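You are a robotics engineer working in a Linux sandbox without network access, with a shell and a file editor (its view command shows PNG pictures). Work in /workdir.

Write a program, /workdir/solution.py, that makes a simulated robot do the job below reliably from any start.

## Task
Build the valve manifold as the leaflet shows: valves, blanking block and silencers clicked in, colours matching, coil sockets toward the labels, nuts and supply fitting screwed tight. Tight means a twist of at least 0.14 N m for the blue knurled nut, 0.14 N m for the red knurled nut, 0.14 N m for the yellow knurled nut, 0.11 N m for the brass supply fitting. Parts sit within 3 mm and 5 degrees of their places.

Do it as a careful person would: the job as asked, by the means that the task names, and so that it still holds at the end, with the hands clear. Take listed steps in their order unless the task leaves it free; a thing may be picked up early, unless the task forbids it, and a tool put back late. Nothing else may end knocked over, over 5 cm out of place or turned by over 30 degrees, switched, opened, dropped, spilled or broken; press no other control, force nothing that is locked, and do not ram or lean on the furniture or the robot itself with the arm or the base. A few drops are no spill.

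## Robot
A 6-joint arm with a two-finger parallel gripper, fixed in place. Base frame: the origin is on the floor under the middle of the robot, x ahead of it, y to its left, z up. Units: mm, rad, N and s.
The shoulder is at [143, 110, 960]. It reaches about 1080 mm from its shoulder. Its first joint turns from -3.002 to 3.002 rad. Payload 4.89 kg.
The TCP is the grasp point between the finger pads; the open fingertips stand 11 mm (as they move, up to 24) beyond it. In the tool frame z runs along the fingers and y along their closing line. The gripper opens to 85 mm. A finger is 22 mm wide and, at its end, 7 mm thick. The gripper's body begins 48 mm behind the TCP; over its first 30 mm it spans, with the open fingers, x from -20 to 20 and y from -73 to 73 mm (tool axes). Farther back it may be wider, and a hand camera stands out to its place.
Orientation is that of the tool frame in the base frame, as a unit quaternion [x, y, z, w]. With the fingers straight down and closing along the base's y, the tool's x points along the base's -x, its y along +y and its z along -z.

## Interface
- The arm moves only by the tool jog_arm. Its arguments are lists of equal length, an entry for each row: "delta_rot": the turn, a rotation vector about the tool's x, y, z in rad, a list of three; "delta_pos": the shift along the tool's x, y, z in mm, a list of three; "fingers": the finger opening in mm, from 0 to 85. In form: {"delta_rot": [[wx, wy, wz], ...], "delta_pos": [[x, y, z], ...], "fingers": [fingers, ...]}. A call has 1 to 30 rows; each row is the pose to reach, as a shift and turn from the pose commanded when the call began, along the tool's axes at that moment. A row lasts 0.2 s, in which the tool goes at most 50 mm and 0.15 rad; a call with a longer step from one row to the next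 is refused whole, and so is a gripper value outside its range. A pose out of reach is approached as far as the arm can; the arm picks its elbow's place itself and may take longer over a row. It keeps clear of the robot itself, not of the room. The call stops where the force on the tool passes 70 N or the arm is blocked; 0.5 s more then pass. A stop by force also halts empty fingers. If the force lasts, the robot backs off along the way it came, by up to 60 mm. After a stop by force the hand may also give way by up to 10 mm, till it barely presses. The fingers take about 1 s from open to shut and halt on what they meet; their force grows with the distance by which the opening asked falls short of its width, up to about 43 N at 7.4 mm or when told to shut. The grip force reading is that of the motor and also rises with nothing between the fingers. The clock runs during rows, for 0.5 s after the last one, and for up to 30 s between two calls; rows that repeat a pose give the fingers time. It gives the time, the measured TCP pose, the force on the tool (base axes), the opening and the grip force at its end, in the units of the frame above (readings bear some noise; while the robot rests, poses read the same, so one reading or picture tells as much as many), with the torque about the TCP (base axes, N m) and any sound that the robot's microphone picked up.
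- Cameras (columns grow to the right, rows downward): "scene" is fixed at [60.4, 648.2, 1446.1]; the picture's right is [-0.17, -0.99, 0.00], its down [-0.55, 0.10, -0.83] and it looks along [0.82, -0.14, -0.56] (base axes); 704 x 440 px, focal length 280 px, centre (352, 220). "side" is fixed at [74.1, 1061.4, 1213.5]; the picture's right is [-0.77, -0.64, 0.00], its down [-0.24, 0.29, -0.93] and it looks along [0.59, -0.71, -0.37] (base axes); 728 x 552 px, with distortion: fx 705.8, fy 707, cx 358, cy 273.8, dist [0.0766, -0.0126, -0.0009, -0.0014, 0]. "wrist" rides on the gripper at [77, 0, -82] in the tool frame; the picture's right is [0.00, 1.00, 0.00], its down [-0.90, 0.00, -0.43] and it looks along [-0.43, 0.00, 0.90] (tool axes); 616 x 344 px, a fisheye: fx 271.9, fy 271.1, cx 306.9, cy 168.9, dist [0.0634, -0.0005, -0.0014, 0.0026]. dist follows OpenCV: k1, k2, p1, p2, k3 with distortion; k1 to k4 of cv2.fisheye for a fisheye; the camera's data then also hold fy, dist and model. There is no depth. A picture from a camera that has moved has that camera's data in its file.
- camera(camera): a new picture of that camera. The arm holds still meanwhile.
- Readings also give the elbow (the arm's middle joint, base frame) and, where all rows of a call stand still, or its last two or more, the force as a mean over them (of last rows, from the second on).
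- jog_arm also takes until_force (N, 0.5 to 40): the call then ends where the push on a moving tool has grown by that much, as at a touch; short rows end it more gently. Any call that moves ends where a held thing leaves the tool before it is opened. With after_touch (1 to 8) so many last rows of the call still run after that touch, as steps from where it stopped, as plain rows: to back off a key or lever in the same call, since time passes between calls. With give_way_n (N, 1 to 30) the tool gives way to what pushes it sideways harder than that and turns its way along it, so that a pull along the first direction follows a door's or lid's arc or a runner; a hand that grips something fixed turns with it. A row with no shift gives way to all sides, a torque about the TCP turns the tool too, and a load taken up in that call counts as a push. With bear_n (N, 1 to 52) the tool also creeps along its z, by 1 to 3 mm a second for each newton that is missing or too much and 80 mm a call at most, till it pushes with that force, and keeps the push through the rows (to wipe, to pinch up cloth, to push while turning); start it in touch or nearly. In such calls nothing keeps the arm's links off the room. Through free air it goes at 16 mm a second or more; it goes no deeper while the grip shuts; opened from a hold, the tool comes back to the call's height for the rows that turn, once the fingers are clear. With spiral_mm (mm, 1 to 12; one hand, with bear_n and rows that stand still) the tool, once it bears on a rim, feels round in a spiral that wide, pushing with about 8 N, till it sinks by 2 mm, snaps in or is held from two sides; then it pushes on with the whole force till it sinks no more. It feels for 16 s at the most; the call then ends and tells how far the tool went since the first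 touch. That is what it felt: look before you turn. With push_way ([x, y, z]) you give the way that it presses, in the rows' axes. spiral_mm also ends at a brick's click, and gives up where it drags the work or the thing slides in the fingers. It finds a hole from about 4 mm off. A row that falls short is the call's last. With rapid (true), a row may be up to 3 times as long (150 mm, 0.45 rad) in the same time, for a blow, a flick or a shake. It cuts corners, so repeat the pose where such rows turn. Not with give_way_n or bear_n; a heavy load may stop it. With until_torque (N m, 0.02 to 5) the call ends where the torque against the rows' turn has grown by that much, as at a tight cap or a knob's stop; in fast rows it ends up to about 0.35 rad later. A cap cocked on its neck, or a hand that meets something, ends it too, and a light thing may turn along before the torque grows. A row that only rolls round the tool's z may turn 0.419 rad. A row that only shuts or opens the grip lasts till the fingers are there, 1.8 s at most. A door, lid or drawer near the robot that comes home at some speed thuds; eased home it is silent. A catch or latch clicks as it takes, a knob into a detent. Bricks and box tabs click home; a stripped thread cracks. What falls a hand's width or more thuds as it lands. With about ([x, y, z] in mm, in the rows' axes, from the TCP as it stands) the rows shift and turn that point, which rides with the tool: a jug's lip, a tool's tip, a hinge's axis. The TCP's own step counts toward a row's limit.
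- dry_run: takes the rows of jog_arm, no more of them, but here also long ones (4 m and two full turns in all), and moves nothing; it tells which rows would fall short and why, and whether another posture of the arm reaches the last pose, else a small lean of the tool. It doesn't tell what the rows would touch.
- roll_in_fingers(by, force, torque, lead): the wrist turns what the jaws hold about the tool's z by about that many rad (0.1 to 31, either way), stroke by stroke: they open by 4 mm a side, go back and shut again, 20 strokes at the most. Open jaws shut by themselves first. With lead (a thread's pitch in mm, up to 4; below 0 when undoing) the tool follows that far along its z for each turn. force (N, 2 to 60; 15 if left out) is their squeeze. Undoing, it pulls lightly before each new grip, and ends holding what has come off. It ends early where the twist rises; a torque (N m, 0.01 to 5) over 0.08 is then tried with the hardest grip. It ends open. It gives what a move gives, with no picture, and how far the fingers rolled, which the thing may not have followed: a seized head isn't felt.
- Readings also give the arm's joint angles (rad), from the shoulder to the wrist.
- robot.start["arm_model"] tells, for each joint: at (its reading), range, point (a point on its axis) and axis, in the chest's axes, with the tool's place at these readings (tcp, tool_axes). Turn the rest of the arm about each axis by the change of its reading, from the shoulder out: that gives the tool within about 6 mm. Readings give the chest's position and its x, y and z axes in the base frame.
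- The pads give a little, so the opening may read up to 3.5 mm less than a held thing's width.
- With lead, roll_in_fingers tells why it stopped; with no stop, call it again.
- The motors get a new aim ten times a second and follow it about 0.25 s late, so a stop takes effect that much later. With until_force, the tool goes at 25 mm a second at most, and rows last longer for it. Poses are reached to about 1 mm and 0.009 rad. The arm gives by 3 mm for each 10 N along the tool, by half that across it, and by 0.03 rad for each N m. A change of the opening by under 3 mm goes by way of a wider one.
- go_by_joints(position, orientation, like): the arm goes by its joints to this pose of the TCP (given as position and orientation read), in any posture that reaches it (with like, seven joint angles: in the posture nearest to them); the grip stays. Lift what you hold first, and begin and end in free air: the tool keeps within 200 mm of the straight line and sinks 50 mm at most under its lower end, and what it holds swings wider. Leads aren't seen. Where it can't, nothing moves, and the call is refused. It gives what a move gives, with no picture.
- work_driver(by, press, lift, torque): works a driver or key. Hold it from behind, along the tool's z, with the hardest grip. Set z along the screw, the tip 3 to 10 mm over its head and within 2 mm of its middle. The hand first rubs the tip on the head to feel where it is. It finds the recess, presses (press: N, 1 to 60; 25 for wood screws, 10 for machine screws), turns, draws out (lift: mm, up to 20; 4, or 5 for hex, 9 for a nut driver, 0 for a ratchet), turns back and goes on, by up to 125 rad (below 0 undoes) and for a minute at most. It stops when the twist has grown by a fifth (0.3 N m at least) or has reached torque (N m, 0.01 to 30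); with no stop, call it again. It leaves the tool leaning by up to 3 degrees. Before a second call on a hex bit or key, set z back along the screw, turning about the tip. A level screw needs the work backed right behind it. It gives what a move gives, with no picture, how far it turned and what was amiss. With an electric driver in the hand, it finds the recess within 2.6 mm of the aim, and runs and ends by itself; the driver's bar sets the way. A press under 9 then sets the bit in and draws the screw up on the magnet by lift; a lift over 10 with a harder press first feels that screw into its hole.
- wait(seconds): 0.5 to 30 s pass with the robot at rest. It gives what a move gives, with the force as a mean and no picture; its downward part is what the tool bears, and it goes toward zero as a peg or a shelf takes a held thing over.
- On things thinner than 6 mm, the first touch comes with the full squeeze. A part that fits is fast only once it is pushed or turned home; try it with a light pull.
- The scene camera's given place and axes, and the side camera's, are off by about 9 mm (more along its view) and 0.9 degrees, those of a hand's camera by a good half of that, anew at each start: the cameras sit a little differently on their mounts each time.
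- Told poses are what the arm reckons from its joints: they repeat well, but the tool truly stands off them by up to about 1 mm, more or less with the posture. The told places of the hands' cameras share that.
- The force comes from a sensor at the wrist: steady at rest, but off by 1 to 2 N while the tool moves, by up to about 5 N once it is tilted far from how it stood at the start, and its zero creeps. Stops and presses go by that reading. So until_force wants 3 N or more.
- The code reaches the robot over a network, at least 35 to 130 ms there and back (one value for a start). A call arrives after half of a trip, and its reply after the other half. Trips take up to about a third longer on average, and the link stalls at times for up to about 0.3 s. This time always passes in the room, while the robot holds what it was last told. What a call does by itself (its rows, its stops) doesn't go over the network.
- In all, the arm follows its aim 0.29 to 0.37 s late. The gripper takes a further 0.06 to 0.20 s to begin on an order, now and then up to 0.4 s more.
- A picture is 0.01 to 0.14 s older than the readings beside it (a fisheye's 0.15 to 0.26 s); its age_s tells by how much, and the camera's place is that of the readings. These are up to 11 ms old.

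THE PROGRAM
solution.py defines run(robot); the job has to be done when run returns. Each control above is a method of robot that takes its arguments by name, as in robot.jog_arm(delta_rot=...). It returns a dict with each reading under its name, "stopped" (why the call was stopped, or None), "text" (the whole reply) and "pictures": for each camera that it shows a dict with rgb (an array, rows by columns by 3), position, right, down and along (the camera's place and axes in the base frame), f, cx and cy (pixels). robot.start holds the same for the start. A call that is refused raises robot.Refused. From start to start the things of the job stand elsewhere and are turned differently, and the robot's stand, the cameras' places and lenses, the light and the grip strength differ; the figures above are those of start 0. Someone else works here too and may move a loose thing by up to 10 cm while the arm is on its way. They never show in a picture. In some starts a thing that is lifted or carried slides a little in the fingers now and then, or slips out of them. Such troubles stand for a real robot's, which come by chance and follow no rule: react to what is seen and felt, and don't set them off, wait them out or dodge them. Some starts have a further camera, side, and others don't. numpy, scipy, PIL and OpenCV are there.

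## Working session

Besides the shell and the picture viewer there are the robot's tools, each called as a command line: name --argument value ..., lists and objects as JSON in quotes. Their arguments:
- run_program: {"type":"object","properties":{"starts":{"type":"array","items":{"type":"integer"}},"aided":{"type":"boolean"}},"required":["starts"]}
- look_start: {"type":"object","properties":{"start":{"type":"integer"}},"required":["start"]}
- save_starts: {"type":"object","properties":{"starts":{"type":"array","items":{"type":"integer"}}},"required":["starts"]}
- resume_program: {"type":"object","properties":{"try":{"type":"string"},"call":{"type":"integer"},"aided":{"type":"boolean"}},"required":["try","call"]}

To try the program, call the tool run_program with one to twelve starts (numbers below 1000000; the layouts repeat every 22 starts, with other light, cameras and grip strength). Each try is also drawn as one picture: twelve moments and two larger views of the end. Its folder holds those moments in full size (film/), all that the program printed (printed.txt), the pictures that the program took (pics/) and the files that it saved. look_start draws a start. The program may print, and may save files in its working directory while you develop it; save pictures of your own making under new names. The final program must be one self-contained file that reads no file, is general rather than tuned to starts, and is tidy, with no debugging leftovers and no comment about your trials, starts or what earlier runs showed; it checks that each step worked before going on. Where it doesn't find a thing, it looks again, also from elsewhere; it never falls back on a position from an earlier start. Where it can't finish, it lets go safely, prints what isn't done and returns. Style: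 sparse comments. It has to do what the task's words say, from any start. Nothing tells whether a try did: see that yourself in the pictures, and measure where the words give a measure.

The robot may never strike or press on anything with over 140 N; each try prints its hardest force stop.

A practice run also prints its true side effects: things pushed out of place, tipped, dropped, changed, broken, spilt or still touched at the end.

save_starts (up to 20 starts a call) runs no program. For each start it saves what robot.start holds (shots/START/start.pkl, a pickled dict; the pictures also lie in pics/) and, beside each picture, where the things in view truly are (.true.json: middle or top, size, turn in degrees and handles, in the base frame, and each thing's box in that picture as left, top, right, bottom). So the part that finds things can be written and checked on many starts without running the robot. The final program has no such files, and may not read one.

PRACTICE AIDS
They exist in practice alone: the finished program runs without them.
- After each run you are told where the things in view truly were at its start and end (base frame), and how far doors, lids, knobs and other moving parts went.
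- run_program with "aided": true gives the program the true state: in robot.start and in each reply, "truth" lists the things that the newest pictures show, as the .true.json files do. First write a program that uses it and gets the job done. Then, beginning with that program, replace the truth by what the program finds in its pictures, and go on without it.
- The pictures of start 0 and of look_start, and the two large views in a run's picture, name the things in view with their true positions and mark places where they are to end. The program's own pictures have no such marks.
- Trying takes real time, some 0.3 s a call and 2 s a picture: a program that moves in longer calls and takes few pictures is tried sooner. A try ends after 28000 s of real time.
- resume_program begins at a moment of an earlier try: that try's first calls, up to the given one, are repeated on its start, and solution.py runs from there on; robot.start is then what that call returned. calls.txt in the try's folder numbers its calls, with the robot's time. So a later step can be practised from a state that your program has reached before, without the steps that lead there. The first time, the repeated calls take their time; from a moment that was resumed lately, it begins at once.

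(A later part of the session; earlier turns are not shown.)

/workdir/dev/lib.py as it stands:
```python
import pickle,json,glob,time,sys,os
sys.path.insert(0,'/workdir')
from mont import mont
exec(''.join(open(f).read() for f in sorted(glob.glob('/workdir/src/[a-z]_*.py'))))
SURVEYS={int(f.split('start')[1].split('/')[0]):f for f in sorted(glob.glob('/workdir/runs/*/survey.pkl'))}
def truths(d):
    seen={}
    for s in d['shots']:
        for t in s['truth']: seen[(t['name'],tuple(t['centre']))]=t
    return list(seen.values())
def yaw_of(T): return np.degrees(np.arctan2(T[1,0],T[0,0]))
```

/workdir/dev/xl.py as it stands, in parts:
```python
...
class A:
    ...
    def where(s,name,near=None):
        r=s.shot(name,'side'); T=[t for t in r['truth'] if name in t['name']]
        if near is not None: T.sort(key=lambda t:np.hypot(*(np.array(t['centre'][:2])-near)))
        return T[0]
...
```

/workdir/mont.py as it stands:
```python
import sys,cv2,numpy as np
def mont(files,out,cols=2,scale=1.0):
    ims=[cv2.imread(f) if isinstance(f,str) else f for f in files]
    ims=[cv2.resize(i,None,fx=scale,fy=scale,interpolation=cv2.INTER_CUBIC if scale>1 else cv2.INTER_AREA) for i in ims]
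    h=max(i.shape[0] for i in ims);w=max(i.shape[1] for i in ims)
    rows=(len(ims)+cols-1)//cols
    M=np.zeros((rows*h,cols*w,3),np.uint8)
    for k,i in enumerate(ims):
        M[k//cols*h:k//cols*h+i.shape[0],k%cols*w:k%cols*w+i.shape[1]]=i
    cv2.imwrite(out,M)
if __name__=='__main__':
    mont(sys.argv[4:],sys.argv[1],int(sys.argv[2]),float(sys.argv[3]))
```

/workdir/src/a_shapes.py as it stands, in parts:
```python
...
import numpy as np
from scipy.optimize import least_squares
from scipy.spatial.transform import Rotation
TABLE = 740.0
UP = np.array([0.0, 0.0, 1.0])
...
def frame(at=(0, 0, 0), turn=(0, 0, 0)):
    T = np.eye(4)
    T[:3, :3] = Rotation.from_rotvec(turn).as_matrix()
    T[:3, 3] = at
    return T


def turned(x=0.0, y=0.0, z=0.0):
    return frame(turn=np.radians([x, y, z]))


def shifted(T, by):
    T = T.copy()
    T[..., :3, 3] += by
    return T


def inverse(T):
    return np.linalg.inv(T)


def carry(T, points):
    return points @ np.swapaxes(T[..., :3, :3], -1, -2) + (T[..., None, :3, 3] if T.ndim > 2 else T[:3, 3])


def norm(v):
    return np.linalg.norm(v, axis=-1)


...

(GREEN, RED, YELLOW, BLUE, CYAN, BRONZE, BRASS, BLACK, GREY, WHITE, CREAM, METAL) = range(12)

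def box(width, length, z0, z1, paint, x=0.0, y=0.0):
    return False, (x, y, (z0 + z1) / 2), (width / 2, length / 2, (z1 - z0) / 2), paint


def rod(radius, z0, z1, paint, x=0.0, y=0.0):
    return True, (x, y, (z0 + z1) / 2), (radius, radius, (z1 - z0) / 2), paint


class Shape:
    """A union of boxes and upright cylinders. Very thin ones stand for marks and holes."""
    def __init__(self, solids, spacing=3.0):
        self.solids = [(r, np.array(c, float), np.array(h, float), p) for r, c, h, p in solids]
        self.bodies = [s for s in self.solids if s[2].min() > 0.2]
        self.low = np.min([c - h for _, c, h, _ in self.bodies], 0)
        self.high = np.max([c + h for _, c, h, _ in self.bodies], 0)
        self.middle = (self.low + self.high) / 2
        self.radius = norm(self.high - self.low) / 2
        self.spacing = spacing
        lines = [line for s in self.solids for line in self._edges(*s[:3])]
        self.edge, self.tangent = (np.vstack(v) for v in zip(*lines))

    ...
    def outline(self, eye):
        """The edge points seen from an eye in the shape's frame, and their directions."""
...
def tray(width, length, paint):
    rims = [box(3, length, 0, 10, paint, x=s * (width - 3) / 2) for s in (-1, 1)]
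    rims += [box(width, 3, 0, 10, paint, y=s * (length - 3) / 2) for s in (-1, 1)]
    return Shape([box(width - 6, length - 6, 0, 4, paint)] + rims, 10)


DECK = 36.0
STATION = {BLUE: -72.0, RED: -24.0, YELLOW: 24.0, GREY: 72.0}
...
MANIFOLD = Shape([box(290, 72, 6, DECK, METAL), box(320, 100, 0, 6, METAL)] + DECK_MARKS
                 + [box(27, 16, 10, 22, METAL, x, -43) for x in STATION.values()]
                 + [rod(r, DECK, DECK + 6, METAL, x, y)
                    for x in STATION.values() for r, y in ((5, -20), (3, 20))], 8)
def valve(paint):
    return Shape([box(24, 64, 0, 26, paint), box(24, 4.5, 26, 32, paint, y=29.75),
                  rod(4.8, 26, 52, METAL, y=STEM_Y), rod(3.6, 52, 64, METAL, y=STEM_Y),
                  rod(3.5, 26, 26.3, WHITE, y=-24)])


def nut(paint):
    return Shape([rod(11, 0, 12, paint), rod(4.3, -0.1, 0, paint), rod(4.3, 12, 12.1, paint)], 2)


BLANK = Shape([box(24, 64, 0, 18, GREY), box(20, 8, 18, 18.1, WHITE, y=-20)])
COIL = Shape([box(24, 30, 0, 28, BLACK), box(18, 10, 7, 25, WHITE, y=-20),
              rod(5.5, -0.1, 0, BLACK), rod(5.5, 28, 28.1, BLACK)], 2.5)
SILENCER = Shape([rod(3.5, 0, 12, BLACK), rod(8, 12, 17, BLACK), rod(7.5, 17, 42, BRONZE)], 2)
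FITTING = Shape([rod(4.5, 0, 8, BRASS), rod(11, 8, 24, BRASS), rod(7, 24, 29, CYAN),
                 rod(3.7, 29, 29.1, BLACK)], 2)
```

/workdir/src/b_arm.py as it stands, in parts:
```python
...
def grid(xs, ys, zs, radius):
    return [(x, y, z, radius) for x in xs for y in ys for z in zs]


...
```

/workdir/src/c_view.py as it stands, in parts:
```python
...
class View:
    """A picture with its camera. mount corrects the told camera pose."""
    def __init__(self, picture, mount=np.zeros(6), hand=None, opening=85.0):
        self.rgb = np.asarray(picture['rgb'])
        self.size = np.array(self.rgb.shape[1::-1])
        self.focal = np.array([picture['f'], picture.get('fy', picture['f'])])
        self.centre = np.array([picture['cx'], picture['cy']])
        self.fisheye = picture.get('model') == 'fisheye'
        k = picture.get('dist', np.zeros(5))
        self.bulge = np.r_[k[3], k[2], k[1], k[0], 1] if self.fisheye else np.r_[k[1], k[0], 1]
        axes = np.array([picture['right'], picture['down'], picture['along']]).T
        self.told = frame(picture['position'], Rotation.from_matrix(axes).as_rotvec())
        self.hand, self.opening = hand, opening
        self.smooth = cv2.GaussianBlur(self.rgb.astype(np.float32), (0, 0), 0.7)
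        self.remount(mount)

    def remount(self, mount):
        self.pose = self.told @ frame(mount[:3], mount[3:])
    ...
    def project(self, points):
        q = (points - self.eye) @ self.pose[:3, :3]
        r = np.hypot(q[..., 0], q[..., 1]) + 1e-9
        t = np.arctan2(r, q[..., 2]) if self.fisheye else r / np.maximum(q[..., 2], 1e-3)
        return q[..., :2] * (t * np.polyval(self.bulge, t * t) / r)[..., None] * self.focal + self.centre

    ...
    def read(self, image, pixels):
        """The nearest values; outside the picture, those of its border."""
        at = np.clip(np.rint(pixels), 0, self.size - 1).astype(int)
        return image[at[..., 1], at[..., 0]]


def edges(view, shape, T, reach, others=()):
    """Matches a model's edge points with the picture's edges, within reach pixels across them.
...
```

View /workdir/v/a.png

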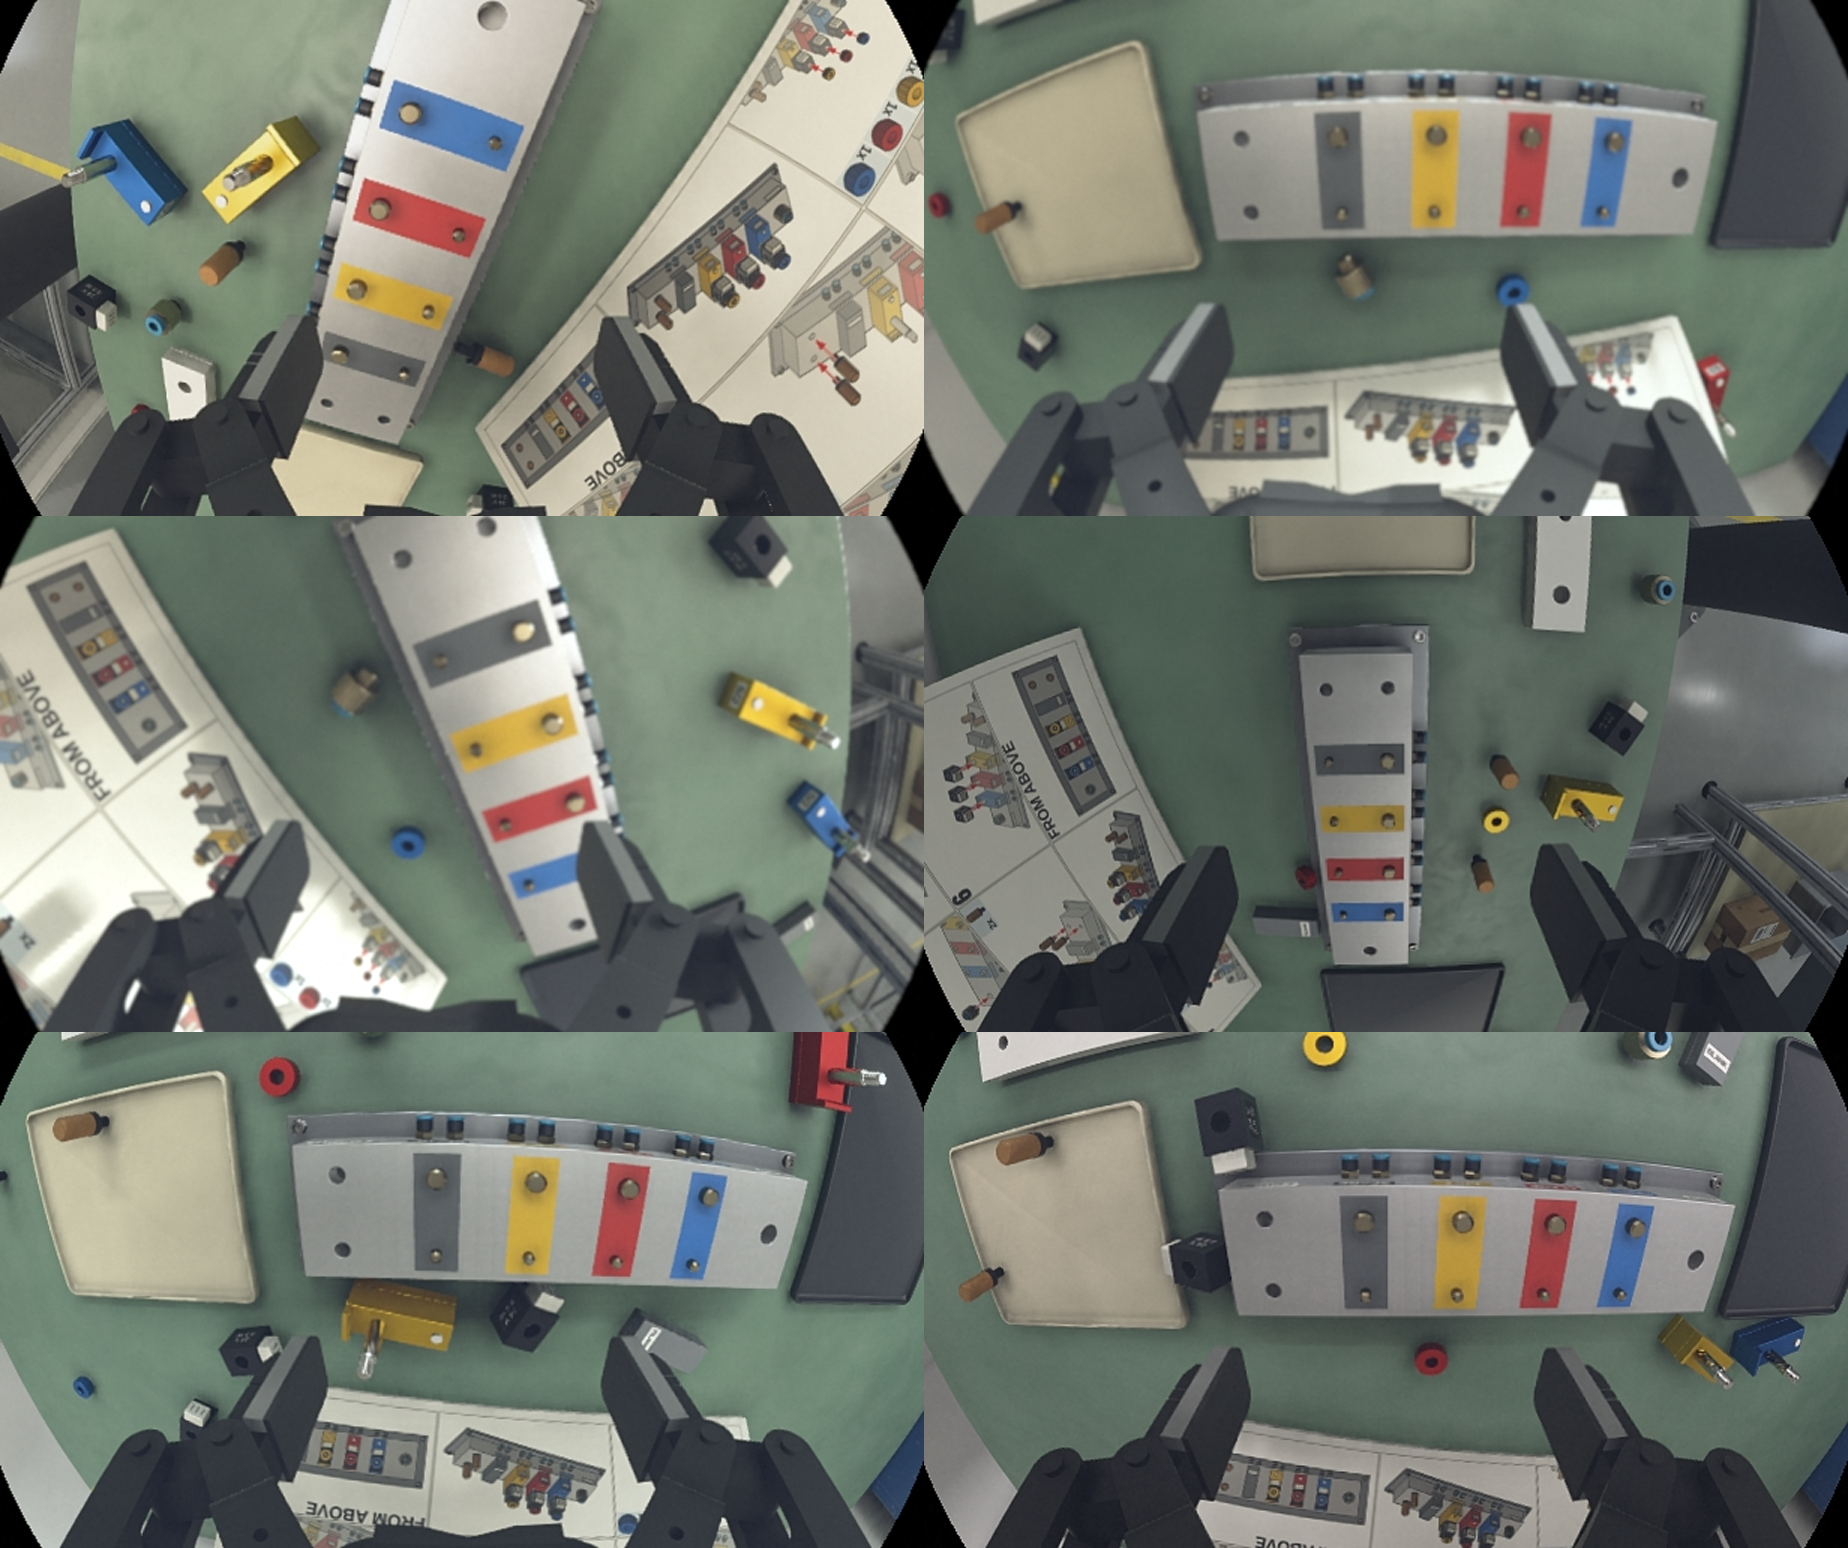

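```bash
cd /workdir && python3 - <<'E'
s=open('src/a_shapes.py').read()
s=s.replace("(GREEN, RED, YELLOW, BLUE, CYAN, BRONZE, BRASS, BLACK, GREY, WHITE, CREAM, METAL) = range(12)",
"(GREEN, RED, YELLOW, BLUE, CYAN, BRONZE, BRASS, BLACK, GREY, WHITE, CREAM, METAL, SLATE, PAPER,\n MIXED) = range(15)")
s=s.replace("[box(27, 16, 10, 22, METAL, x, -43) for x in STATION.values()]","[box(27, 16, 10, 22, MIXED, x, -43) for x in STATION.values()]\n                 + [box(170, 0.1, 6, DECK, MIXED, y=-36.1)]")
s=s.replace("[rod(r, DECK, DECK + 6, METAL, x, y)","[rod(r, DECK, DECK + 6, MIXED, x, y)")
s=s.replace("""        self.spacing = spacing
""","""        self.round = all(is_round for is_round, *_ in self.bodies)
        self.paints = sorted({s[3] for s in self.solids})
        self.spacing = spacing
""")
s+='''LEAFLET = Shape([box(420, 3, 0, 297, PAPER)], 10)
BENCH = Shape([box(1150, 700, -30, 0, GREEN, y=90)], 100)
'''
open('src/a_shapes.py','w').write(s)
s=open('src/c_view.py').read()
s=s.replace('''        self.remount(mount)

    def remount''','''        self.colours = self._balanced()
        self.remount(mount)

    def _balanced(self):
        """Log red / green, log blue / green and log brightness, against the bench's green mat."""
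        r, g, b = np.log(self.smooth + 8).transpose(2, 0, 1)
        colours = np.dstack([r - g, b - g, (r + g + b) / 3])
        mat = (g - (r + b) / 2 > 0.08) & (abs(r - b) < 0.2)
        return colours - (np.median(colours[mat], 0) if mat.sum() > 2000 else np.float32([-0.15, -0.12, 4.7]))

    def remount''')
open('src/c_view.py','w').write(s)
E
cat > src/d_see.py <<'E'


# ---------------------------------------------------------------- finding things

# For each paint: its brightnesses, its two hues at these, and the spread of either hue.
PALETTE = {
    GREEN: ((-0.35, 0.2), (-0.01, 0.03), (0.0, 0.01), 0.025, 0.025),
    RED: ((-0.95, -0.4, 0.0, 0.25), (0.5, 0.93, 0.93, 0.55), (0.28, 0.16, 0.12, 0.1), 0.17, 0.05),
    YELLOW: ((-0.65, -0.1, 0.25, 0.65), (0.17, 0.31, 0.3, 0.15), (-0.22, -0.64, -0.62, -0.3), 0.05, 0.13),
    BLUE: ((-0.9, -0.3, 0.1, 0.35), (-0.2, -0.28, -0.26, -0.12), (0.39, 0.49, 0.49, 0.35), 0.1, 0.055),
    CYAN: ((-0.55, -0.05, 0.3), (-0.23, -0.27, -0.13), (0.26, 0.26, 0.24), 0.07, 0.04),
    BRONZE: ((-0.65, -0.25, 0.15), (0.27, 0.37, 0.38), (-0.06, -0.15, -0.21), 0.045, 0.055),
    BRASS: ((-0.75, -0.45, -0.2, 0.35), (0.03, 0.07, 0.16, 0.17), (0.0, -0.01, -0.04, -0.04), 0.05, 0.05),
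    BLACK: ((-1.1, -0.5), (0.04, 0.1), (0.29, 0.17), 0.04, 0.055),
    GREY: ((-0.5, 0.2), (0.08, 0.12), (0.15, 0.11), 0.025, 0.03),
    WHITE: ((-0.15, 0.25, 0.75), (0.1, 0.13, 0.15), (0.06, 0.07, 0.09), 0.03, 0.035),
    CREAM: ((0.0, 0.5), (0.16, 0.19), (-0.02, -0.02), 0.025, 0.025),
    METAL: ((-0.75, -0.1, 0.6), (0.08, 0.13, 0.14), (0.15, 0.11, 0.09), 0.04, 0.045),
    SLATE: ((-0.65, -0.1), (0.08, 0.13), (0.19, 0.13), 0.025, 0.03),
    PAPER: ((0.0, 0.8), (0.15, 0.15), (0.06, 0.08), 0.03, 0.035),
}
SURE = 3.0


def likelihood(colours, paint):
    if paint == MIXED:
        return np.max([likelihood(colours, paint) for paint in PALETTE], 0)
    levels, reds, blues, red_spread, blue_spread = PALETTE[paint]
    red, blue, level = np.moveaxis(colours, -1, 0)
    off = (((red - np.interp(level, levels, reds)) / red_spread) ** 2
           + ((blue - np.interp(level, levels, blues)) / blue_spread) ** 2
           + ((level - np.clip(level, levels[0], levels[-1])) / 0.08) ** 2)
    scale = red_spread * blue_spread * (levels[-1] - levels[0] + 0.2)
    return np.maximum(-3.5 * np.log1p(off / 4) - np.log(scale), 0)


class Thing:
    """Something on the bench. rests are the ways it can lie, its usual one first."""

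    def __init__(self, name, shape, paints=(), rests=(np.eye(4),), pose=None):
        self.name, self.shape, self.paints, self.rests, self.pose = name, shape, paints, rests, pose

    @property
    def middle(self):
        return carry(self.pose, self.shape.middle)

    def distance(self, points):
        return self.shape.distance(carry(inverse(self.pose), points))

    def cast(self, origin, rays):
        back = inverse(self.pose)
        return self.shape.cast(carry(back, origin), rays @ back[:3, :3].T)


def posed(shape, turn, middle):
    return shifted(turn, middle - carry(turn, shape.middle))


def height(shape, turn):
    """How high the shape's middle is when it lies in this turn."""
    return ((shape.middle - shape.edge) @ turn[2, :3]).max()


def level(others, points):
    """The height of what lies under the points."""
    above = points * [1, 1, 0] + UP * 2000
    depths = [other.cast(above, -UP)[0] for other in others if other.shape is not LEAFLET]
    return np.maximum(2000 - np.min(depths, 0), TABLE)


def evidence(view, pixels, paints, others, distance):
    """For a grid of pixels: how much likelier each paint is than what is known to be behind."""
    rays = view.rays(pixels)
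    depth, backdrop = np.full(rays.shape[:2], np.inf), np.full(rays.shape[:2], MIXED)
    for other in others:
        to = other.middle - view.eye
        near = rays @ to > np.sqrt(max(to @ to - other.shape.radius ** 2, 0)) - 1e9 * (norm(to) < other.shape.radius)
        if near.any():
            t, paint = other.cast(view.eye, rays[near])
            backdrop[near] = np.where(t < depth[near], np.where(paint == PAPER, MIXED, paint), backdrop[near])
            depth[near] = np.minimum(t, depth[near])
    colours = view.read(view.colours, pixels)
    known = np.zeros(depth.shape)
    for paint in np.unique(backdrop):
        there = cv2.dilate((backdrop == paint).astype(np.uint8), np.ones((3, 3))) > 0
        known[there] = np.maximum(known[there], likelihood(colours[there], paint))
    seen = view.read(view.clear, pixels) & (depth > distance)
    return np.array([np.clip(likelihood(colours, paint) - known, -SURE, SURE) * seen for paint in paints]), seen


def sights(views, point, count):
    """The nearest views that show a point."""
    showing = [view for view in views if view.read(view.clear, view.project(point))]
    return sorted(showing, key=lambda view: norm(view.eye - point))[:count]


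def match(thing, views, others, middle, turns, offsets, cells):
    """The best of these turns and offsets for a thing: its score, its quality (up to 1) and its pose."""
    shape = thing.shape
    turns = np.array(turns)
    total, area, weights = (np.zeros((len(turns), len(offsets))) for _ in range(3))
    for view in views:
        distance, centre = norm(middle - view.eye), view.project(middle)
        step = 2.5 * shape.radius * view.focal[0] / distance / cells
        shifts = np.rint((view.project(middle + offsets) - centre) / step).astype(int)
        pad = min(abs(shifts).max(), 2 * cells)
        shifts = np.clip(shifts, -pad, pad) + pad
        ticks = (np.arange(cells + 2 * pad) - pad - (cells - 1) / 2) * step
        pixels = centre + np.dstack(np.meshgrid(ticks, ticks))
        votes, seen = evidence(view, pixels, shape.paints, others, distance - 0.3 * shape.radius)
        stray = np.maximum(votes[[shape.paints.index(paint) for paint in thing.paints]].max(0), 0)
        rays = view.rays(pixels[pad:pad + cells, pad:pad + cells]).reshape(-1, 3)
        origins = (view.eye - middle) @ turns[:, :3, :3] + shape.middle
        paints = shape.cast(origins[:, None], rays @ turns[:, :3, :3])[1].reshape(-1, cells, cells)
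        inside = paints >= 0
        around = binary_dilation(inside, np.ones((1, 3, 3)), cells // 16) & ~inside

        def summed(masks, maps):
            windows = sliding_window_view(maps, (cells, cells), (-2, -1))[:, shifts[:, 1], shifts[:, 0]]
            return np.tensordot(np.float32(masks), np.float32(windows), ((0, 2, 3), (0, 2, 3)))

        weight = (100 / distance / cells) ** 2
        total += weight * summed([paints == paint for paint in shape.paints] + [around], np.r_[votes, [-stray / 2]])
        area += weight * summed([inside], seen[None])
        weights += weight * inside.sum((1, 2))[:, None]
    i, k = np.unravel_index(total.argmax(), total.shape)
    quality = total[i, k] / (SURE * max(area[i, k], 0.5 * weights[i, k]) + 1e-9)
    return total[i, k], quality, posed(shape, turns[i], middle + offsets[k])


def lattice(reach, count, upward=0):
    ticks = np.linspace(-reach, reach, count)
    return np.array(list(itertools.product(ticks, ticks, ticks if upward else [0])))


def candidates(thing, views, others, points, count):
    """The places on a level grid where the thing's paint shows best."""
    votes, sightings = 0, 0
    for view in views:
        distance = norm(points - view.eye)
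        found, seen = evidence(view, view.project(points), thing.paints, others, distance - 25)
        votes = votes + np.maximum(found.max(0), -1) / distance ** 2
        sightings = sightings + seen / distance ** 2
    step = norm(points[0, 1] - points[0, 0])
    heat = cv2.GaussianBlur(votes / (sightings + 1e-5), (0, 0), thing.shape.radius / 4 / step)
    peaks = (heat > -0.5) & (heat == cv2.dilate(heat, np.ones((2 * int(thing.shape.radius / step / 2 + 1) + 1,) * 2)))
    return points[peaks][np.argsort(-heat[peaks])[:count]]


def search(thing, views, others, near):
    """How a thing lies best near a point: a score, a quality and a pose for each of its rests."""
    shape = thing.shape
    views = sights(views, near, 5)
    results = []
    for rest in thing.rests if views else ():
        spins = not shape.round or abs(rest[2, 2]) < 0.9
        turns = [turned(z=a) @ rest for a in (range(0, 360, 15) if spins else [0])]
        middle = near
        for reach, cells, swing in ((0.7, 20, 8), (0.25, 32, 4), (0.08, 48, 0)):
            middle = middle * [1, 1, 0] + UP * (level(others, middle) + height(shape, rest))
            score, quality, T = match(thing, views, others, middle, turns, lattice(reach * shape.radius, 9), cells)
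            middle = carry(T, shape.middle)
            turns = [turned(z=a * swing) @ shifted(T, -T[:3, 3]) for a in ((0, -1, 1, -2, 2) if spins else [0])]
            if quality < 0:
                break
        results.append((score, quality, T))
    return results


def fit(shape, T, views, others, moves, reaches):
    """Moves a pose onto the pictures' edges, by the given twists about the shape's middle.

    Gives the pose and the share of its outline that has an edge under it.
    """
    middle, start = carry(T, shape.middle), shifted(T, -T[:3, 3])
    give = np.r_[3, 3, 3, 0.1, 0.1, 0.1]

    def pose(x):
        twist = x @ moves * give
        return posed(shape, frame(turn=twist[3:]) @ start, middle + twist[:3])

    def misfit(x):
        T = pose(x)
        return np.concatenate([((view.project(carry(T, points)) - pixels) * normals).sum(1) * weight
                               for view, points, normals, pixels, weight in matches] + [0.3 * x])

    x = np.zeros(len(moves))
    for reach in reaches:
        found = [(view, *edges(view, shape, pose(x), reach, others)) for view in views]
        matches = [(*match, np.minimum(strength / 0.8, 1)) for *match, strength in found]
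        x = least_squares(misfit, x, loss='cauchy', f_scale=max(reach / 4, 0.5), max_nfev=8).x
    weights = np.concatenate([match[-1] for match in matches])
    errors = misfit(x)[:len(weights)] / (weights + 1e-6)
    return pose(x), (weights / (1 + errors ** 2 / 0.5)).sum() / max(len(weights), 10)


FREE = np.eye(6)
FLAT = FREE[[0, 1, 5]]
E
sed -i 's/^from scipy.optimize/from numpy.lib.stride_tricks import sliding_window_view\nfrom scipy.ndimage import binary_dilation\nfrom scipy.optimize/' src/a_shapes.py
cat > dev/t11.py <<'E'
exec(open('dev/lib.py').read())
cal=pickle.load(open('dev/cal.pkl','rb'))
BOX_RESTS=[np.eye(4),turned(y=90),turned(y=-90),turned(x=90),turned(x=-90),turned(x=180)]
ROUND_RESTS=[np.eye(4),turned(x=90),turned(x=180)]
def things():
    L=[Thing('leaflet',LEAFLET,[PAPER],[turned(x=-28)]),Thing('cream coil tray',tray(190,150,CREAM),[CREAM]),Thing('black valve tray',tray(170,210,SLATE),[SLATE]),Thing('white fitting block',Shape([box(160,40,0,18,WHITE)],6),[WHITE])]
    C=dict(blue=BLUE,red=RED,yellow=YELLOW)
    L+=[Thing(n+' air valve',valve(p),[p],BOX_RESTS) for n,p in C.items()]
    L+=[Thing(n+' knurled nut',nut(p),[p],ROUND_RESTS[:2]) for n,p in C.items()]
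    L+=[Thing('black solenoid coil',COIL,[BLACK],BOX_RESTS) for _ in range(3)]
    L+=[Thing('grey blanking block',BLANK,[GREY],BOX_RESTS)]+[Thing('bronze silencer',SILENCER,[BRONZE],ROUND_RESTS) for _ in range(2)]+[Thing('brass supply fitting',FITTING,[CYAN,BRASS],ROUND_RESTS)]
    return L
def draw(v,ths,k=2):
    im=cv2.resize(v.rgb[...,::-1],None,fx=k,fy=k,interpolation=cv2.INTER_CUBIC)
    for t in ths:
        if t.pose is None or t.shape is BENCH: continue
        p=carry(t.pose,t.shape.outline(carry(inverse(t.pose),v.eye))[0])
        for q in v.project(p): cv2.circle(im,tuple(np.clip(np.rint((q+.5)*k-.5),-9,9999).astype(int).tolist()),1 if k>2 else 0,(255,0,255),-1)
    return im
if __name__=='__main__':
  for s in map(int,sys.argv[1:]):
    d=pickle.load(open(SURVEYS[s],'rb')); mount,M,Mt=cal[s]; tr=truths(d)
    V=[View(x['pic'],mount,hand=x['hand']) for x in d['shots']]
    known=[Thing('bench',BENCH,pose=M),Thing('manifold',MANIFOLD,pose=M)]
    print('==',s)
    for t in things():
        t0=time.time()
        step=max(5,t.shape.radius/10)
        xs,ys=np.meshgrid(np.arange(-560,560,step),np.arange(-260,380,step))
        P=carry(M,np.dstack([xs,ys,0*xs+height(t.shape,t.rests[0])+2]))
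        C=candidates(t,V,known,P,4); t1=time.time()
        R=[[(r[0]*(1.1 if i==0 else 1),r[1],r[2],i) for i,r in enumerate(search(t,V,known,c))] for c in C]
        R=sorted([max(r,key=lambda r:r[0]) for r in R if r],key=lambda r:-r[1])
        if not R: print(t.name,'none'); continue
        T,e=fit(t.shape,R[0][2],sights(V,carry(R[0][2],t.shape.middle),5),known,FLAT,(6,4,2) if t.shape.radius>60 else (3,2))
        t.pose=T; known.append(t)
        mid=carry(Mt@inverse(M),t.middle)
        c=[x for x in tr if x['name']==t.name]
        if c:
            x=min(c,key=lambda x:norm(x['centre']-mid)); err=(mid-x['centre']).round(1); dy=0 if t.shape.round else (yaw_of(T)-x['yaw']+180)%360-180
            if 'tray' in t.name or 'white' in t.name: dy=(dy+90)%180-90
            bad=norm(err)>2.5 or abs(dy)>4
            if bad and t.name!='leaflet' or len(sys.argv)<3: print(t.name[:14].ljust(14),err,round(dy,1),'tilt',x['tilt'],'rest',R[0][3],'q',[round(r[1],2) for r in R],'e',round(e,2),round(t1-t0,1),round(time.time()-t1,1))
    mont([draw(V[i],known) for i in (1,3,7,9)],f'v/s{s}.png',2,0.8)
E
python3 dev/t11.py 1
```

```text
== 1
leaflet        [-199.6  -67.3   -1.2] 160.7 tilt 0 rest 0 q [np.float64(0.42), np.float64(0.0)] e 0.11 0.4 0.0
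cream coil tra [-0.4 -0.2  0. ] -0.0 tilt 0 rest 0 q [np.float64(0.87), np.float64(0.85), np.float64(0.57), np.float64(-0.02)] e 0.47 0.0 0.2
black valve tr [-1.8 -0.8  0. ] -0.8 tilt 0 rest 0 q [np.float64(0.94), np.float64(0.26), np.float64(-0.01)] e 0.39 0.0 0.2
white fitting  [-0.1 -0.4  0. ] -0.0 tilt 0 rest 0 q [np.float64(0.92), np.float64(0.66), np.float64(0.63), np.float64(-0.64)] e 0.61 0.1 0.2
blue air valve [-0.5 -0.2  0. ] 0.1 tilt 0 rest 0 q [np.float64(0.64), np.float64(0.08)] e 0.67 0.2 0.8
red air valve  [ 0.3 -0.3  0. ] -0.6 tilt 0 rest 0 q [np.float64(0.78), np.float64(0.23), np.float64(0.21), np.float64(0.14)] e 0.59 0.2 1.4
yellow air val [ 0.  -0.1  0. ] 0.1 tilt 0 rest 0 q [np.float64(0.71), np.float64(0.15), np.float64(0.13), np.float64(0.12)] e 0.63 0.2 1.2
blue knurled n [0.3 0.4 0. ] 0 tilt 0 rest 0 q [np.float64(0.72), np.float64(0.05), np.float64(0.04), np.float64(0.0)] e 0.67 0.2 0.3
red knurled nu [ 0.1 -0.1  0. ] 0 tilt 0 rest 0 q [np.float64(0.66), np.float64(0.15), np.float64(0.06), np.float64(0.02)] e 0.65 0.2 0.4
yellow knurled [ 562.9 -426.6    5. ] 0 tilt 0 rest 1 q [np.float64(0.78), np.float64(0.64), np.float64(0.14), np.float64(0.07)] e 0.39 0.2 0.3
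black solenoid [-0.5  0.4  0. ] -1.3 tilt 0 rest 0 q [np.float64(0.88), np.float64(0.88), np.float64(0.86), np.float64(0.26)] e 0.54 0.2 1.0
black solenoid [-0.2 -0.1  0. ] 0.9 tilt 0 rest 0 q [np.float64(0.88), np.float64(0.86), np.float64(0.26), np.float64(0.18)] e 0.58 0.2 1.1
black solenoid [-0.6 -0.5  0. ] -0.9 tilt 0 rest 0 q [np.float64(0.86), np.float64(0.4), np.float64(0.26), np.float64(0.18)] e 0.58 0.2 1.2
grey blanking  [ 183.2 -212.5   -4. ] -70.5 tilt 0 rest 0 q [np.float64(0.71), np.float64(0.66), np.float64(0.52), np.float64(0.5)] e 0.27 0.2 1.2
bronze silence [-0.3 -0.7  0. ] 0 tilt 0 rest 0 q [np.float64(0.72), np.float64(0.63), np.float64(0.21), np.float64(0.12)] e 0.64 0.2 0.5
bronze silence [-0.1  0.5  0. ] 0 tilt 0 rest 0 q [np.float64(0.63), np.float64(0.21), np.float64(0.16), np.float64(0.12)] e 0.7 0.2 0.6
brass supply f [ 385.  -338.7    0.5] 0 tilt 0 rest 2 q [np.float64(0.73), np.float64(0.72), np.float64(0.72), np.float64(0.65)] e 0.24 0.2 0.6
```

View /workdir/v/s1.png

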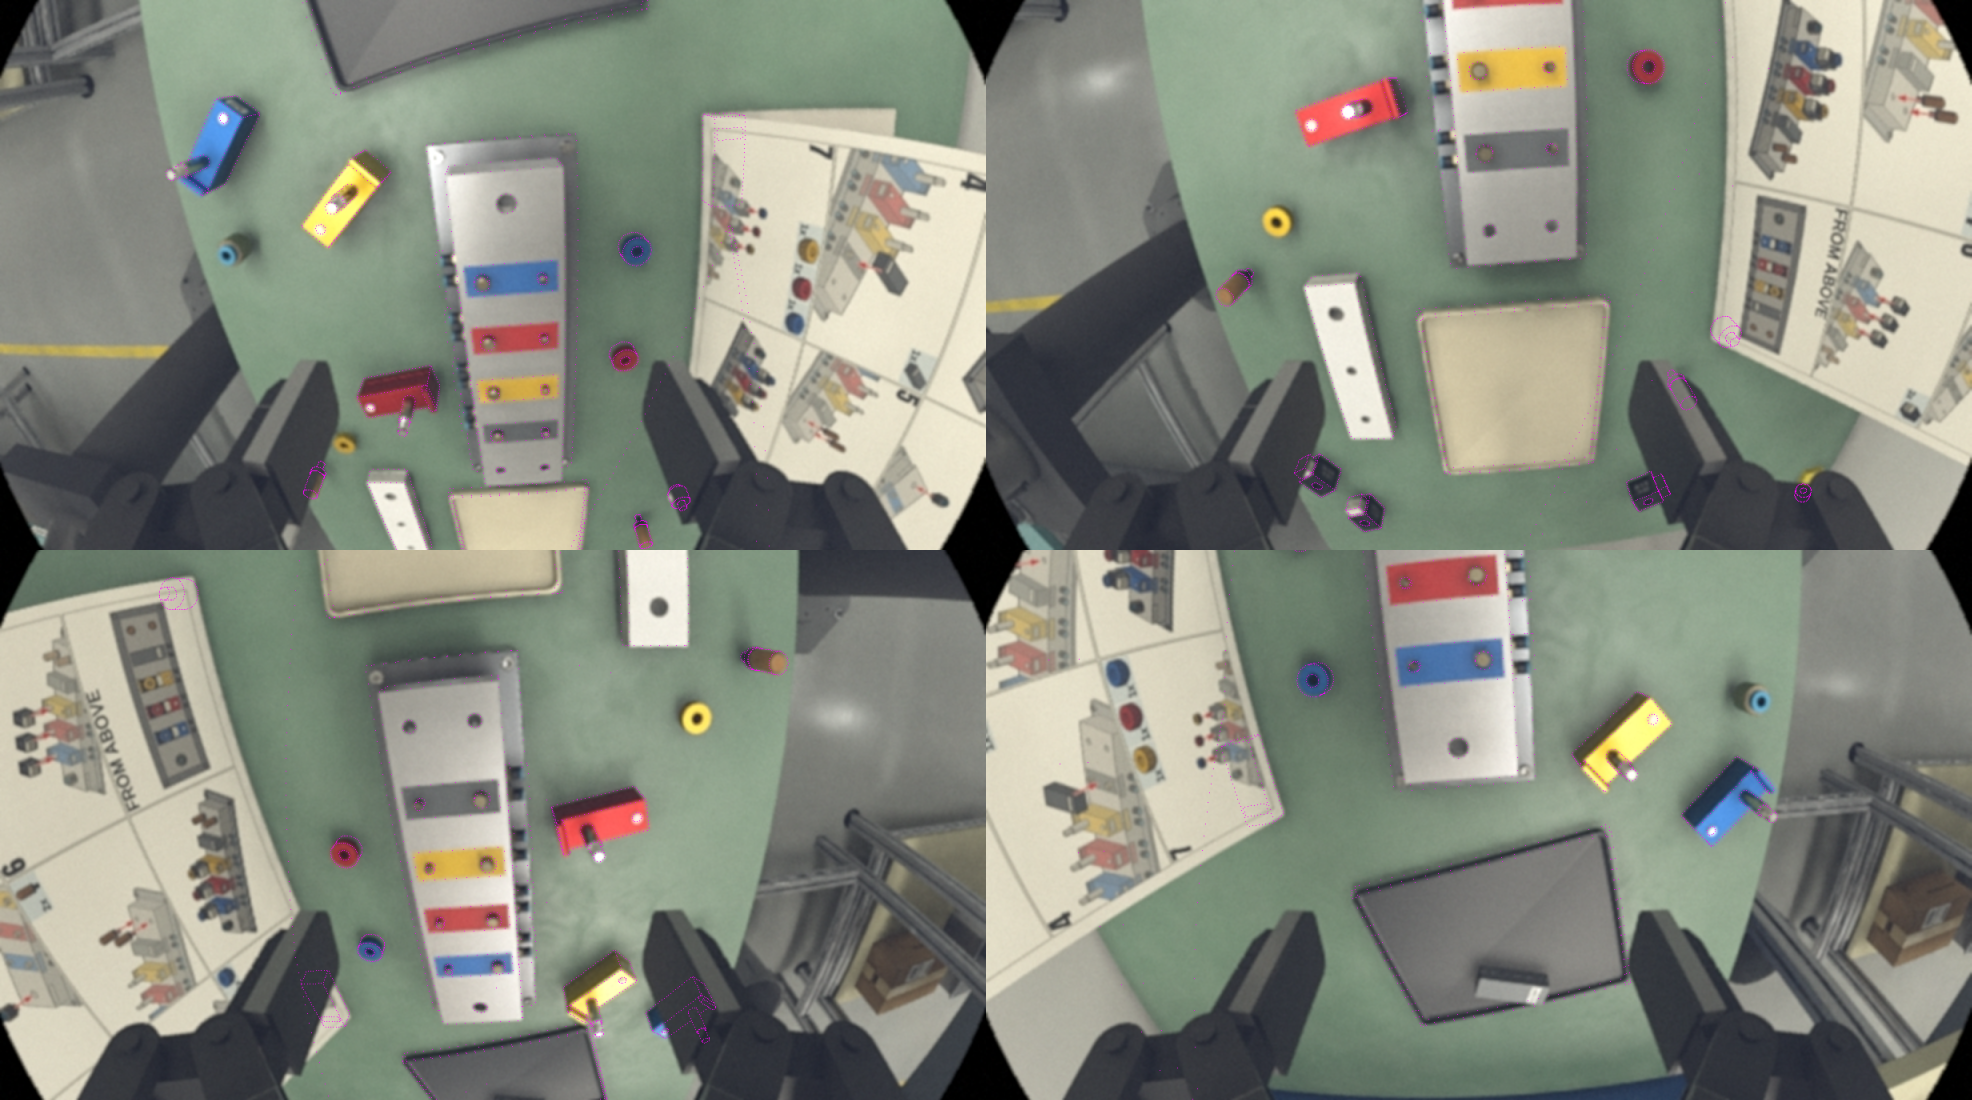

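```bash
cd /workdir && python3 - <<'E'
s=open('src/d_see.py').read()
s=s.replace("""    known = np.zeros(depth.shape)
    for paint in np.unique(backdrop):
        there = cv2.dilate((backdrop == paint).astype(np.uint8), np.ones((3, 3))) > 0
        known[there] = np.maximum(known[there], likelihood(colours[there], paint))
""","""    if view.likeliest is None:
        view.likeliest = np.max([likelihood(view.colours, paint) for paint in PALETTE], 0)
    likeliest = view.read(view.likeliest, pixels)
    known = np.maximum(likeliest - SURE, 0)
    for paint in np.unique(backdrop):
        there = cv2.dilate((backdrop == paint).astype(np.uint8), np.ones((3, 3))) > 0
        known[there] = np.maximum(known[there], likeliest[there] if paint == MIXED else likelihood(colours[there], paint))
""")
s=s.replace("""    if paint == MIXED:
        return np.max([likelihood(colours, paint) for paint in PALETTE], 0)
""","")
s=s.replace("GREEN: ((-0.35, 0.2)","GREEN: ((-0.5, 0.2)")
a=s.index('def candidates'); b=s.index('def search')
s=s[:a]+'''def heat(paints, views, others, points):
    """How well the paints show at the points of a level grid."""
    votes, sightings = 0, 0
    for view in views:
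        distance = norm(points - view.eye)
        found, seen = evidence(view, view.project(points), paints, others, distance - 25)
        votes = votes + np.maximum(found.max(0), -1) / distance ** 2
        sightings = sightings + seen / distance ** 2
    return votes / (sightings + 1e-5)


def candidates(thing, views, others, points, count):
    size = thing.shape.radius / norm(points[0, 1] - points[0, 0])
    votes = cv2.GaussianBlur(heat(thing.paints, views, others, points), (0, 0), size / 4)
    peaks = (votes > -0.5) & (votes == cv2.dilate(votes, np.ones((2 * int(size / 2 + 1) + 1,) * 2)))
    return points[peaks][np.argsort(-votes[peaks])[:count]]


def find_leaflet(views, others, bench):
    """The leaflet's pose, from the line along which it stands on the bench."""
    xs, ys = np.meshgrid(np.arange(-570, 571, 6), np.arange(-250, 441, 6))
    points = carry(bench, np.dstack([xs, ys, 0 * xs]))
    votes = heat([PAPER], views, others, points)
    across = np.dstack(np.meshgrid(*[np.arange(-42, 43) * 6.0] * 2, [0]))
    options = []
    for yaw in range(-40, 41, 2):
        u, v, _ = np.moveaxis(across @ turned(z=yaw)[:3, :3], -1, 0)
        sheet = (abs(u) < 210) & (v > 0) & (v < 30)
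        fits = cv2.filter2D(votes, -1, 2.0 * sheet - ((abs(u) < 240) & (abs(v) < 30)), borderType=cv2.BORDER_CONSTANT)
        options.append((fits.max() / sheet.sum(), yaw, points.reshape(-1, 3)[fits.argmax()]))
    score, yaw, foot = max(options, key=lambda option: option[0])
    if score < 0.5:
        return None
    T = shifted(bench @ turned(z=yaw) @ turned(x=-LEAFLET_LEAN), foot - bench[:3, 3])
    return fit(LEAFLET, T, views, others, FLAT, (8, 5, 3))[0]


'''+s[b:]
s=s.replace("FREE = np.eye(6)",'''def find(thing, views, others, points, count=4):
    """The likeliest poses of a thing over a grid of points, with their merits (up to 1)."""
    found = []
    for near in candidates(thing, views, others, points, count):
        results = search(thing, views, others, near)
        best = max([score for score, *_ in results], default=0)
        options = []
        for k, (score, quality, T) in enumerate(results):
            if score > 0.75 * best > 0:
                near_views = sights(views, carry(T, thing.shape.middle), 5)
                T, share = fit(thing.shape, T, near_views, others, FLAT, (6, 4, 2) if thing.shape.radius > 60 else (3, 2))
                options.append((score * share * (1.15 if k == 0 else 1), np.sqrt(max(quality, 0)) * share, T, (k, round(quality,2), round(share,2))))
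        if options:
            found.append(max(options, key=lambda option: option[0])[1:])
    return sorted(found, key=lambda option: -option[0])


FREE = np.eye(6)''')
open('src/d_see.py','w').write(s)
s=open('src/c_view.py').read()
s=s.replace("        self.colours = self._balanced()\n","        self.colours = self._balanced()\n        self.likeliest = None\n")
open('src/c_view.py','w').write(s)
s=open('src/a_shapes.py').read()
s=s.replace("BENCH = ","LEAFLET_LEAN = 28\nBENCH = ")
open('src/a_shapes.py','w').write(s)
s=open('dev/t11.py').read()
s=s.replace("L=[Thing('leaflet',LEAFLET,[PAPER],[turned(x=-28)]),Thing('cream coil tray',tray(190,150,CREAM),[CREAM]),","L=[Thing('cream coil tray',tray(190,150,CREAM),[CREAM]),Thing('leaflet',LEAFLET),")
a=s.index("        step=max(5"); b=s.index("        t.pose=T")
s=s[:a]+'''        if t.name=='leaflet':
            T=find_leaflet(V,known,M); R=[(0,T,0)]
            for lean in ():
                print(lean,fit(LEAFLET,T@turned(x=LEAFLET_LEAN-lean),V,known,FLAT,(8,5,3,2))[1])
        else:
            step=max(5,t.shape.radius/10)
            xs,ys=np.meshgrid(np.arange(-560,560,step),np.arange(-260,380,step))
            P=carry(M,np.dstack([xs,ys,0*xs+height(t.shape,t.rests[0])+2]))
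            R=find(t,V,known,P)
            if not R: print(t.name,'none'); continue
            T=R[0][1]
'''+s[b:]
a=s.index("            if bad and"); b=s.index("    mont([draw")
s=s[:a]+'''            nxt=[r for r in R[1:] if min(norm(y['centre']-carry(Mt@inverse(M)@r[1],t.shape.middle)) for y in c)>15]
            if (bad and t.name!='leaflet') or len(sys.argv)<3 or (R[0][0]<0.35 and t.name!='leaflet') or (nxt and nxt[0][0]>0.6*R[0][0]): print(t.name[:14].ljust(14),err,round(dy,1),'tilt',x['tilt'],'m %.2f'%R[0][0],R[0][2],'next',nxt and ('%.2f'%nxt[0][0],nxt[0][2],carry(inverse(M)@nxt[0][1],t.shape.middle).round()),round(time.time()-t0,1))
'''+s[b:]
s=s.replace("if __name__","np.set_printoptions(legacy='1.25',suppress=True)\nif __name__")
open('dev/t11.py','w').write(s)
E
python3 dev/t11.py 1
```

```text
== 1
cream coil tra [-0.3 -1.   0. ] 0.0 tilt 0 m 0.48 (0, 0.98, 0.48) next ('0.09', (0, 0.27, 0.17), array([-87., 248.,   5.])) 1.4
leaflet        [-22.6  -1.4  -1.9] -0.0 tilt 0 m 0.00 0 next [] 0.3
black valve tr [-1.8 -0.8  0. ] -0.8 tilt 0 m 0.36 (0, 0.87, 0.39) next [] 0.2
white fitting  [ 0.  -0.4  0. ] 0.0 tilt 0 m 0.58 (0, 0.9, 0.62) next ('0.12', (0, 0.09, 0.41), array([221., 258.,   9.])) 0.4
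blue air valve [-0.5 -0.2  0. ] 0.1 tilt 0 m 0.51 (0, 0.6, 0.67) next [] 1.5
red air valve  [ 0.3 -0.3  0. ] -0.6 tilt 0 m 0.51 (0, 0.74, 0.59) next [] 1.7
yellow air val [ 0.1 -0.   0. ] 0.0 tilt 0 m 0.54 (0, 0.66, 0.66) next ('0.09', (0, 0.13, 0.26), array([521., 386.,  32.])) 1.4
blue knurled n [0.3 0.4 0. ] 0 tilt 0 m 0.56 (0, 0.7, 0.67) next [] 0.7
red knurled nu [ 0.1 -0.1  0. ] 0 tilt 0 m 0.52 (0, 0.63, 0.65) next [] 0.7
yellow knurled [0. 0. 0.] 0 tilt 0 m 0.51 (0, 0.62, 0.65) next ('0.37', (0, 0.79, 0.42), array([525., 398.,   6.])) 0.7
black solenoid [-0.2  0.3  0. ] -0.2 tilt 0 m 0.52 (0, 0.78, 0.59) next ('0.06', (2, 0.08, 0.22), array([178., 331.,  12.])) 1.7
black solenoid [-0.2 -0.2  0. ] 0.9 tilt 0 m 0.52 (0, 0.8, 0.58) next ('0.06', (2, 0.08, 0.22), array([178., 331.,  12.])) 1.2
black solenoid [-0.6 -0.5  0. ] -0.9 tilt 0 m 0.51 (0, 0.76, 0.58) next ('0.06', (2, 0.08, 0.22), array([178., 331.,  12.])) 1.3
grey blanking  [ 0.2 -0.2  0. ] -0.3 tilt 0 m 0.37 (0, 0.34, 0.64) next ('0.14', (1, 0.18, 0.33), array([117., -39.,  18.])) 1.3
bronze silence [-0.1  0.5  0. ] 0 tilt 0 m 0.54 (0, 0.6, 0.7) next [] 0.8
bronze silence [-0.2 -0.7  0. ] 0 tilt 0 m 0.50 (0, 0.6, 0.65) next [] 0.8
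brass supply f [-0.1  0.3  0.5] 0 tilt 0 m 0.33 (0, 0.3, 0.6) next ('0.13', (1, 0.31, 0.23), array([-174.,  303.,   11.])) 1.1
```

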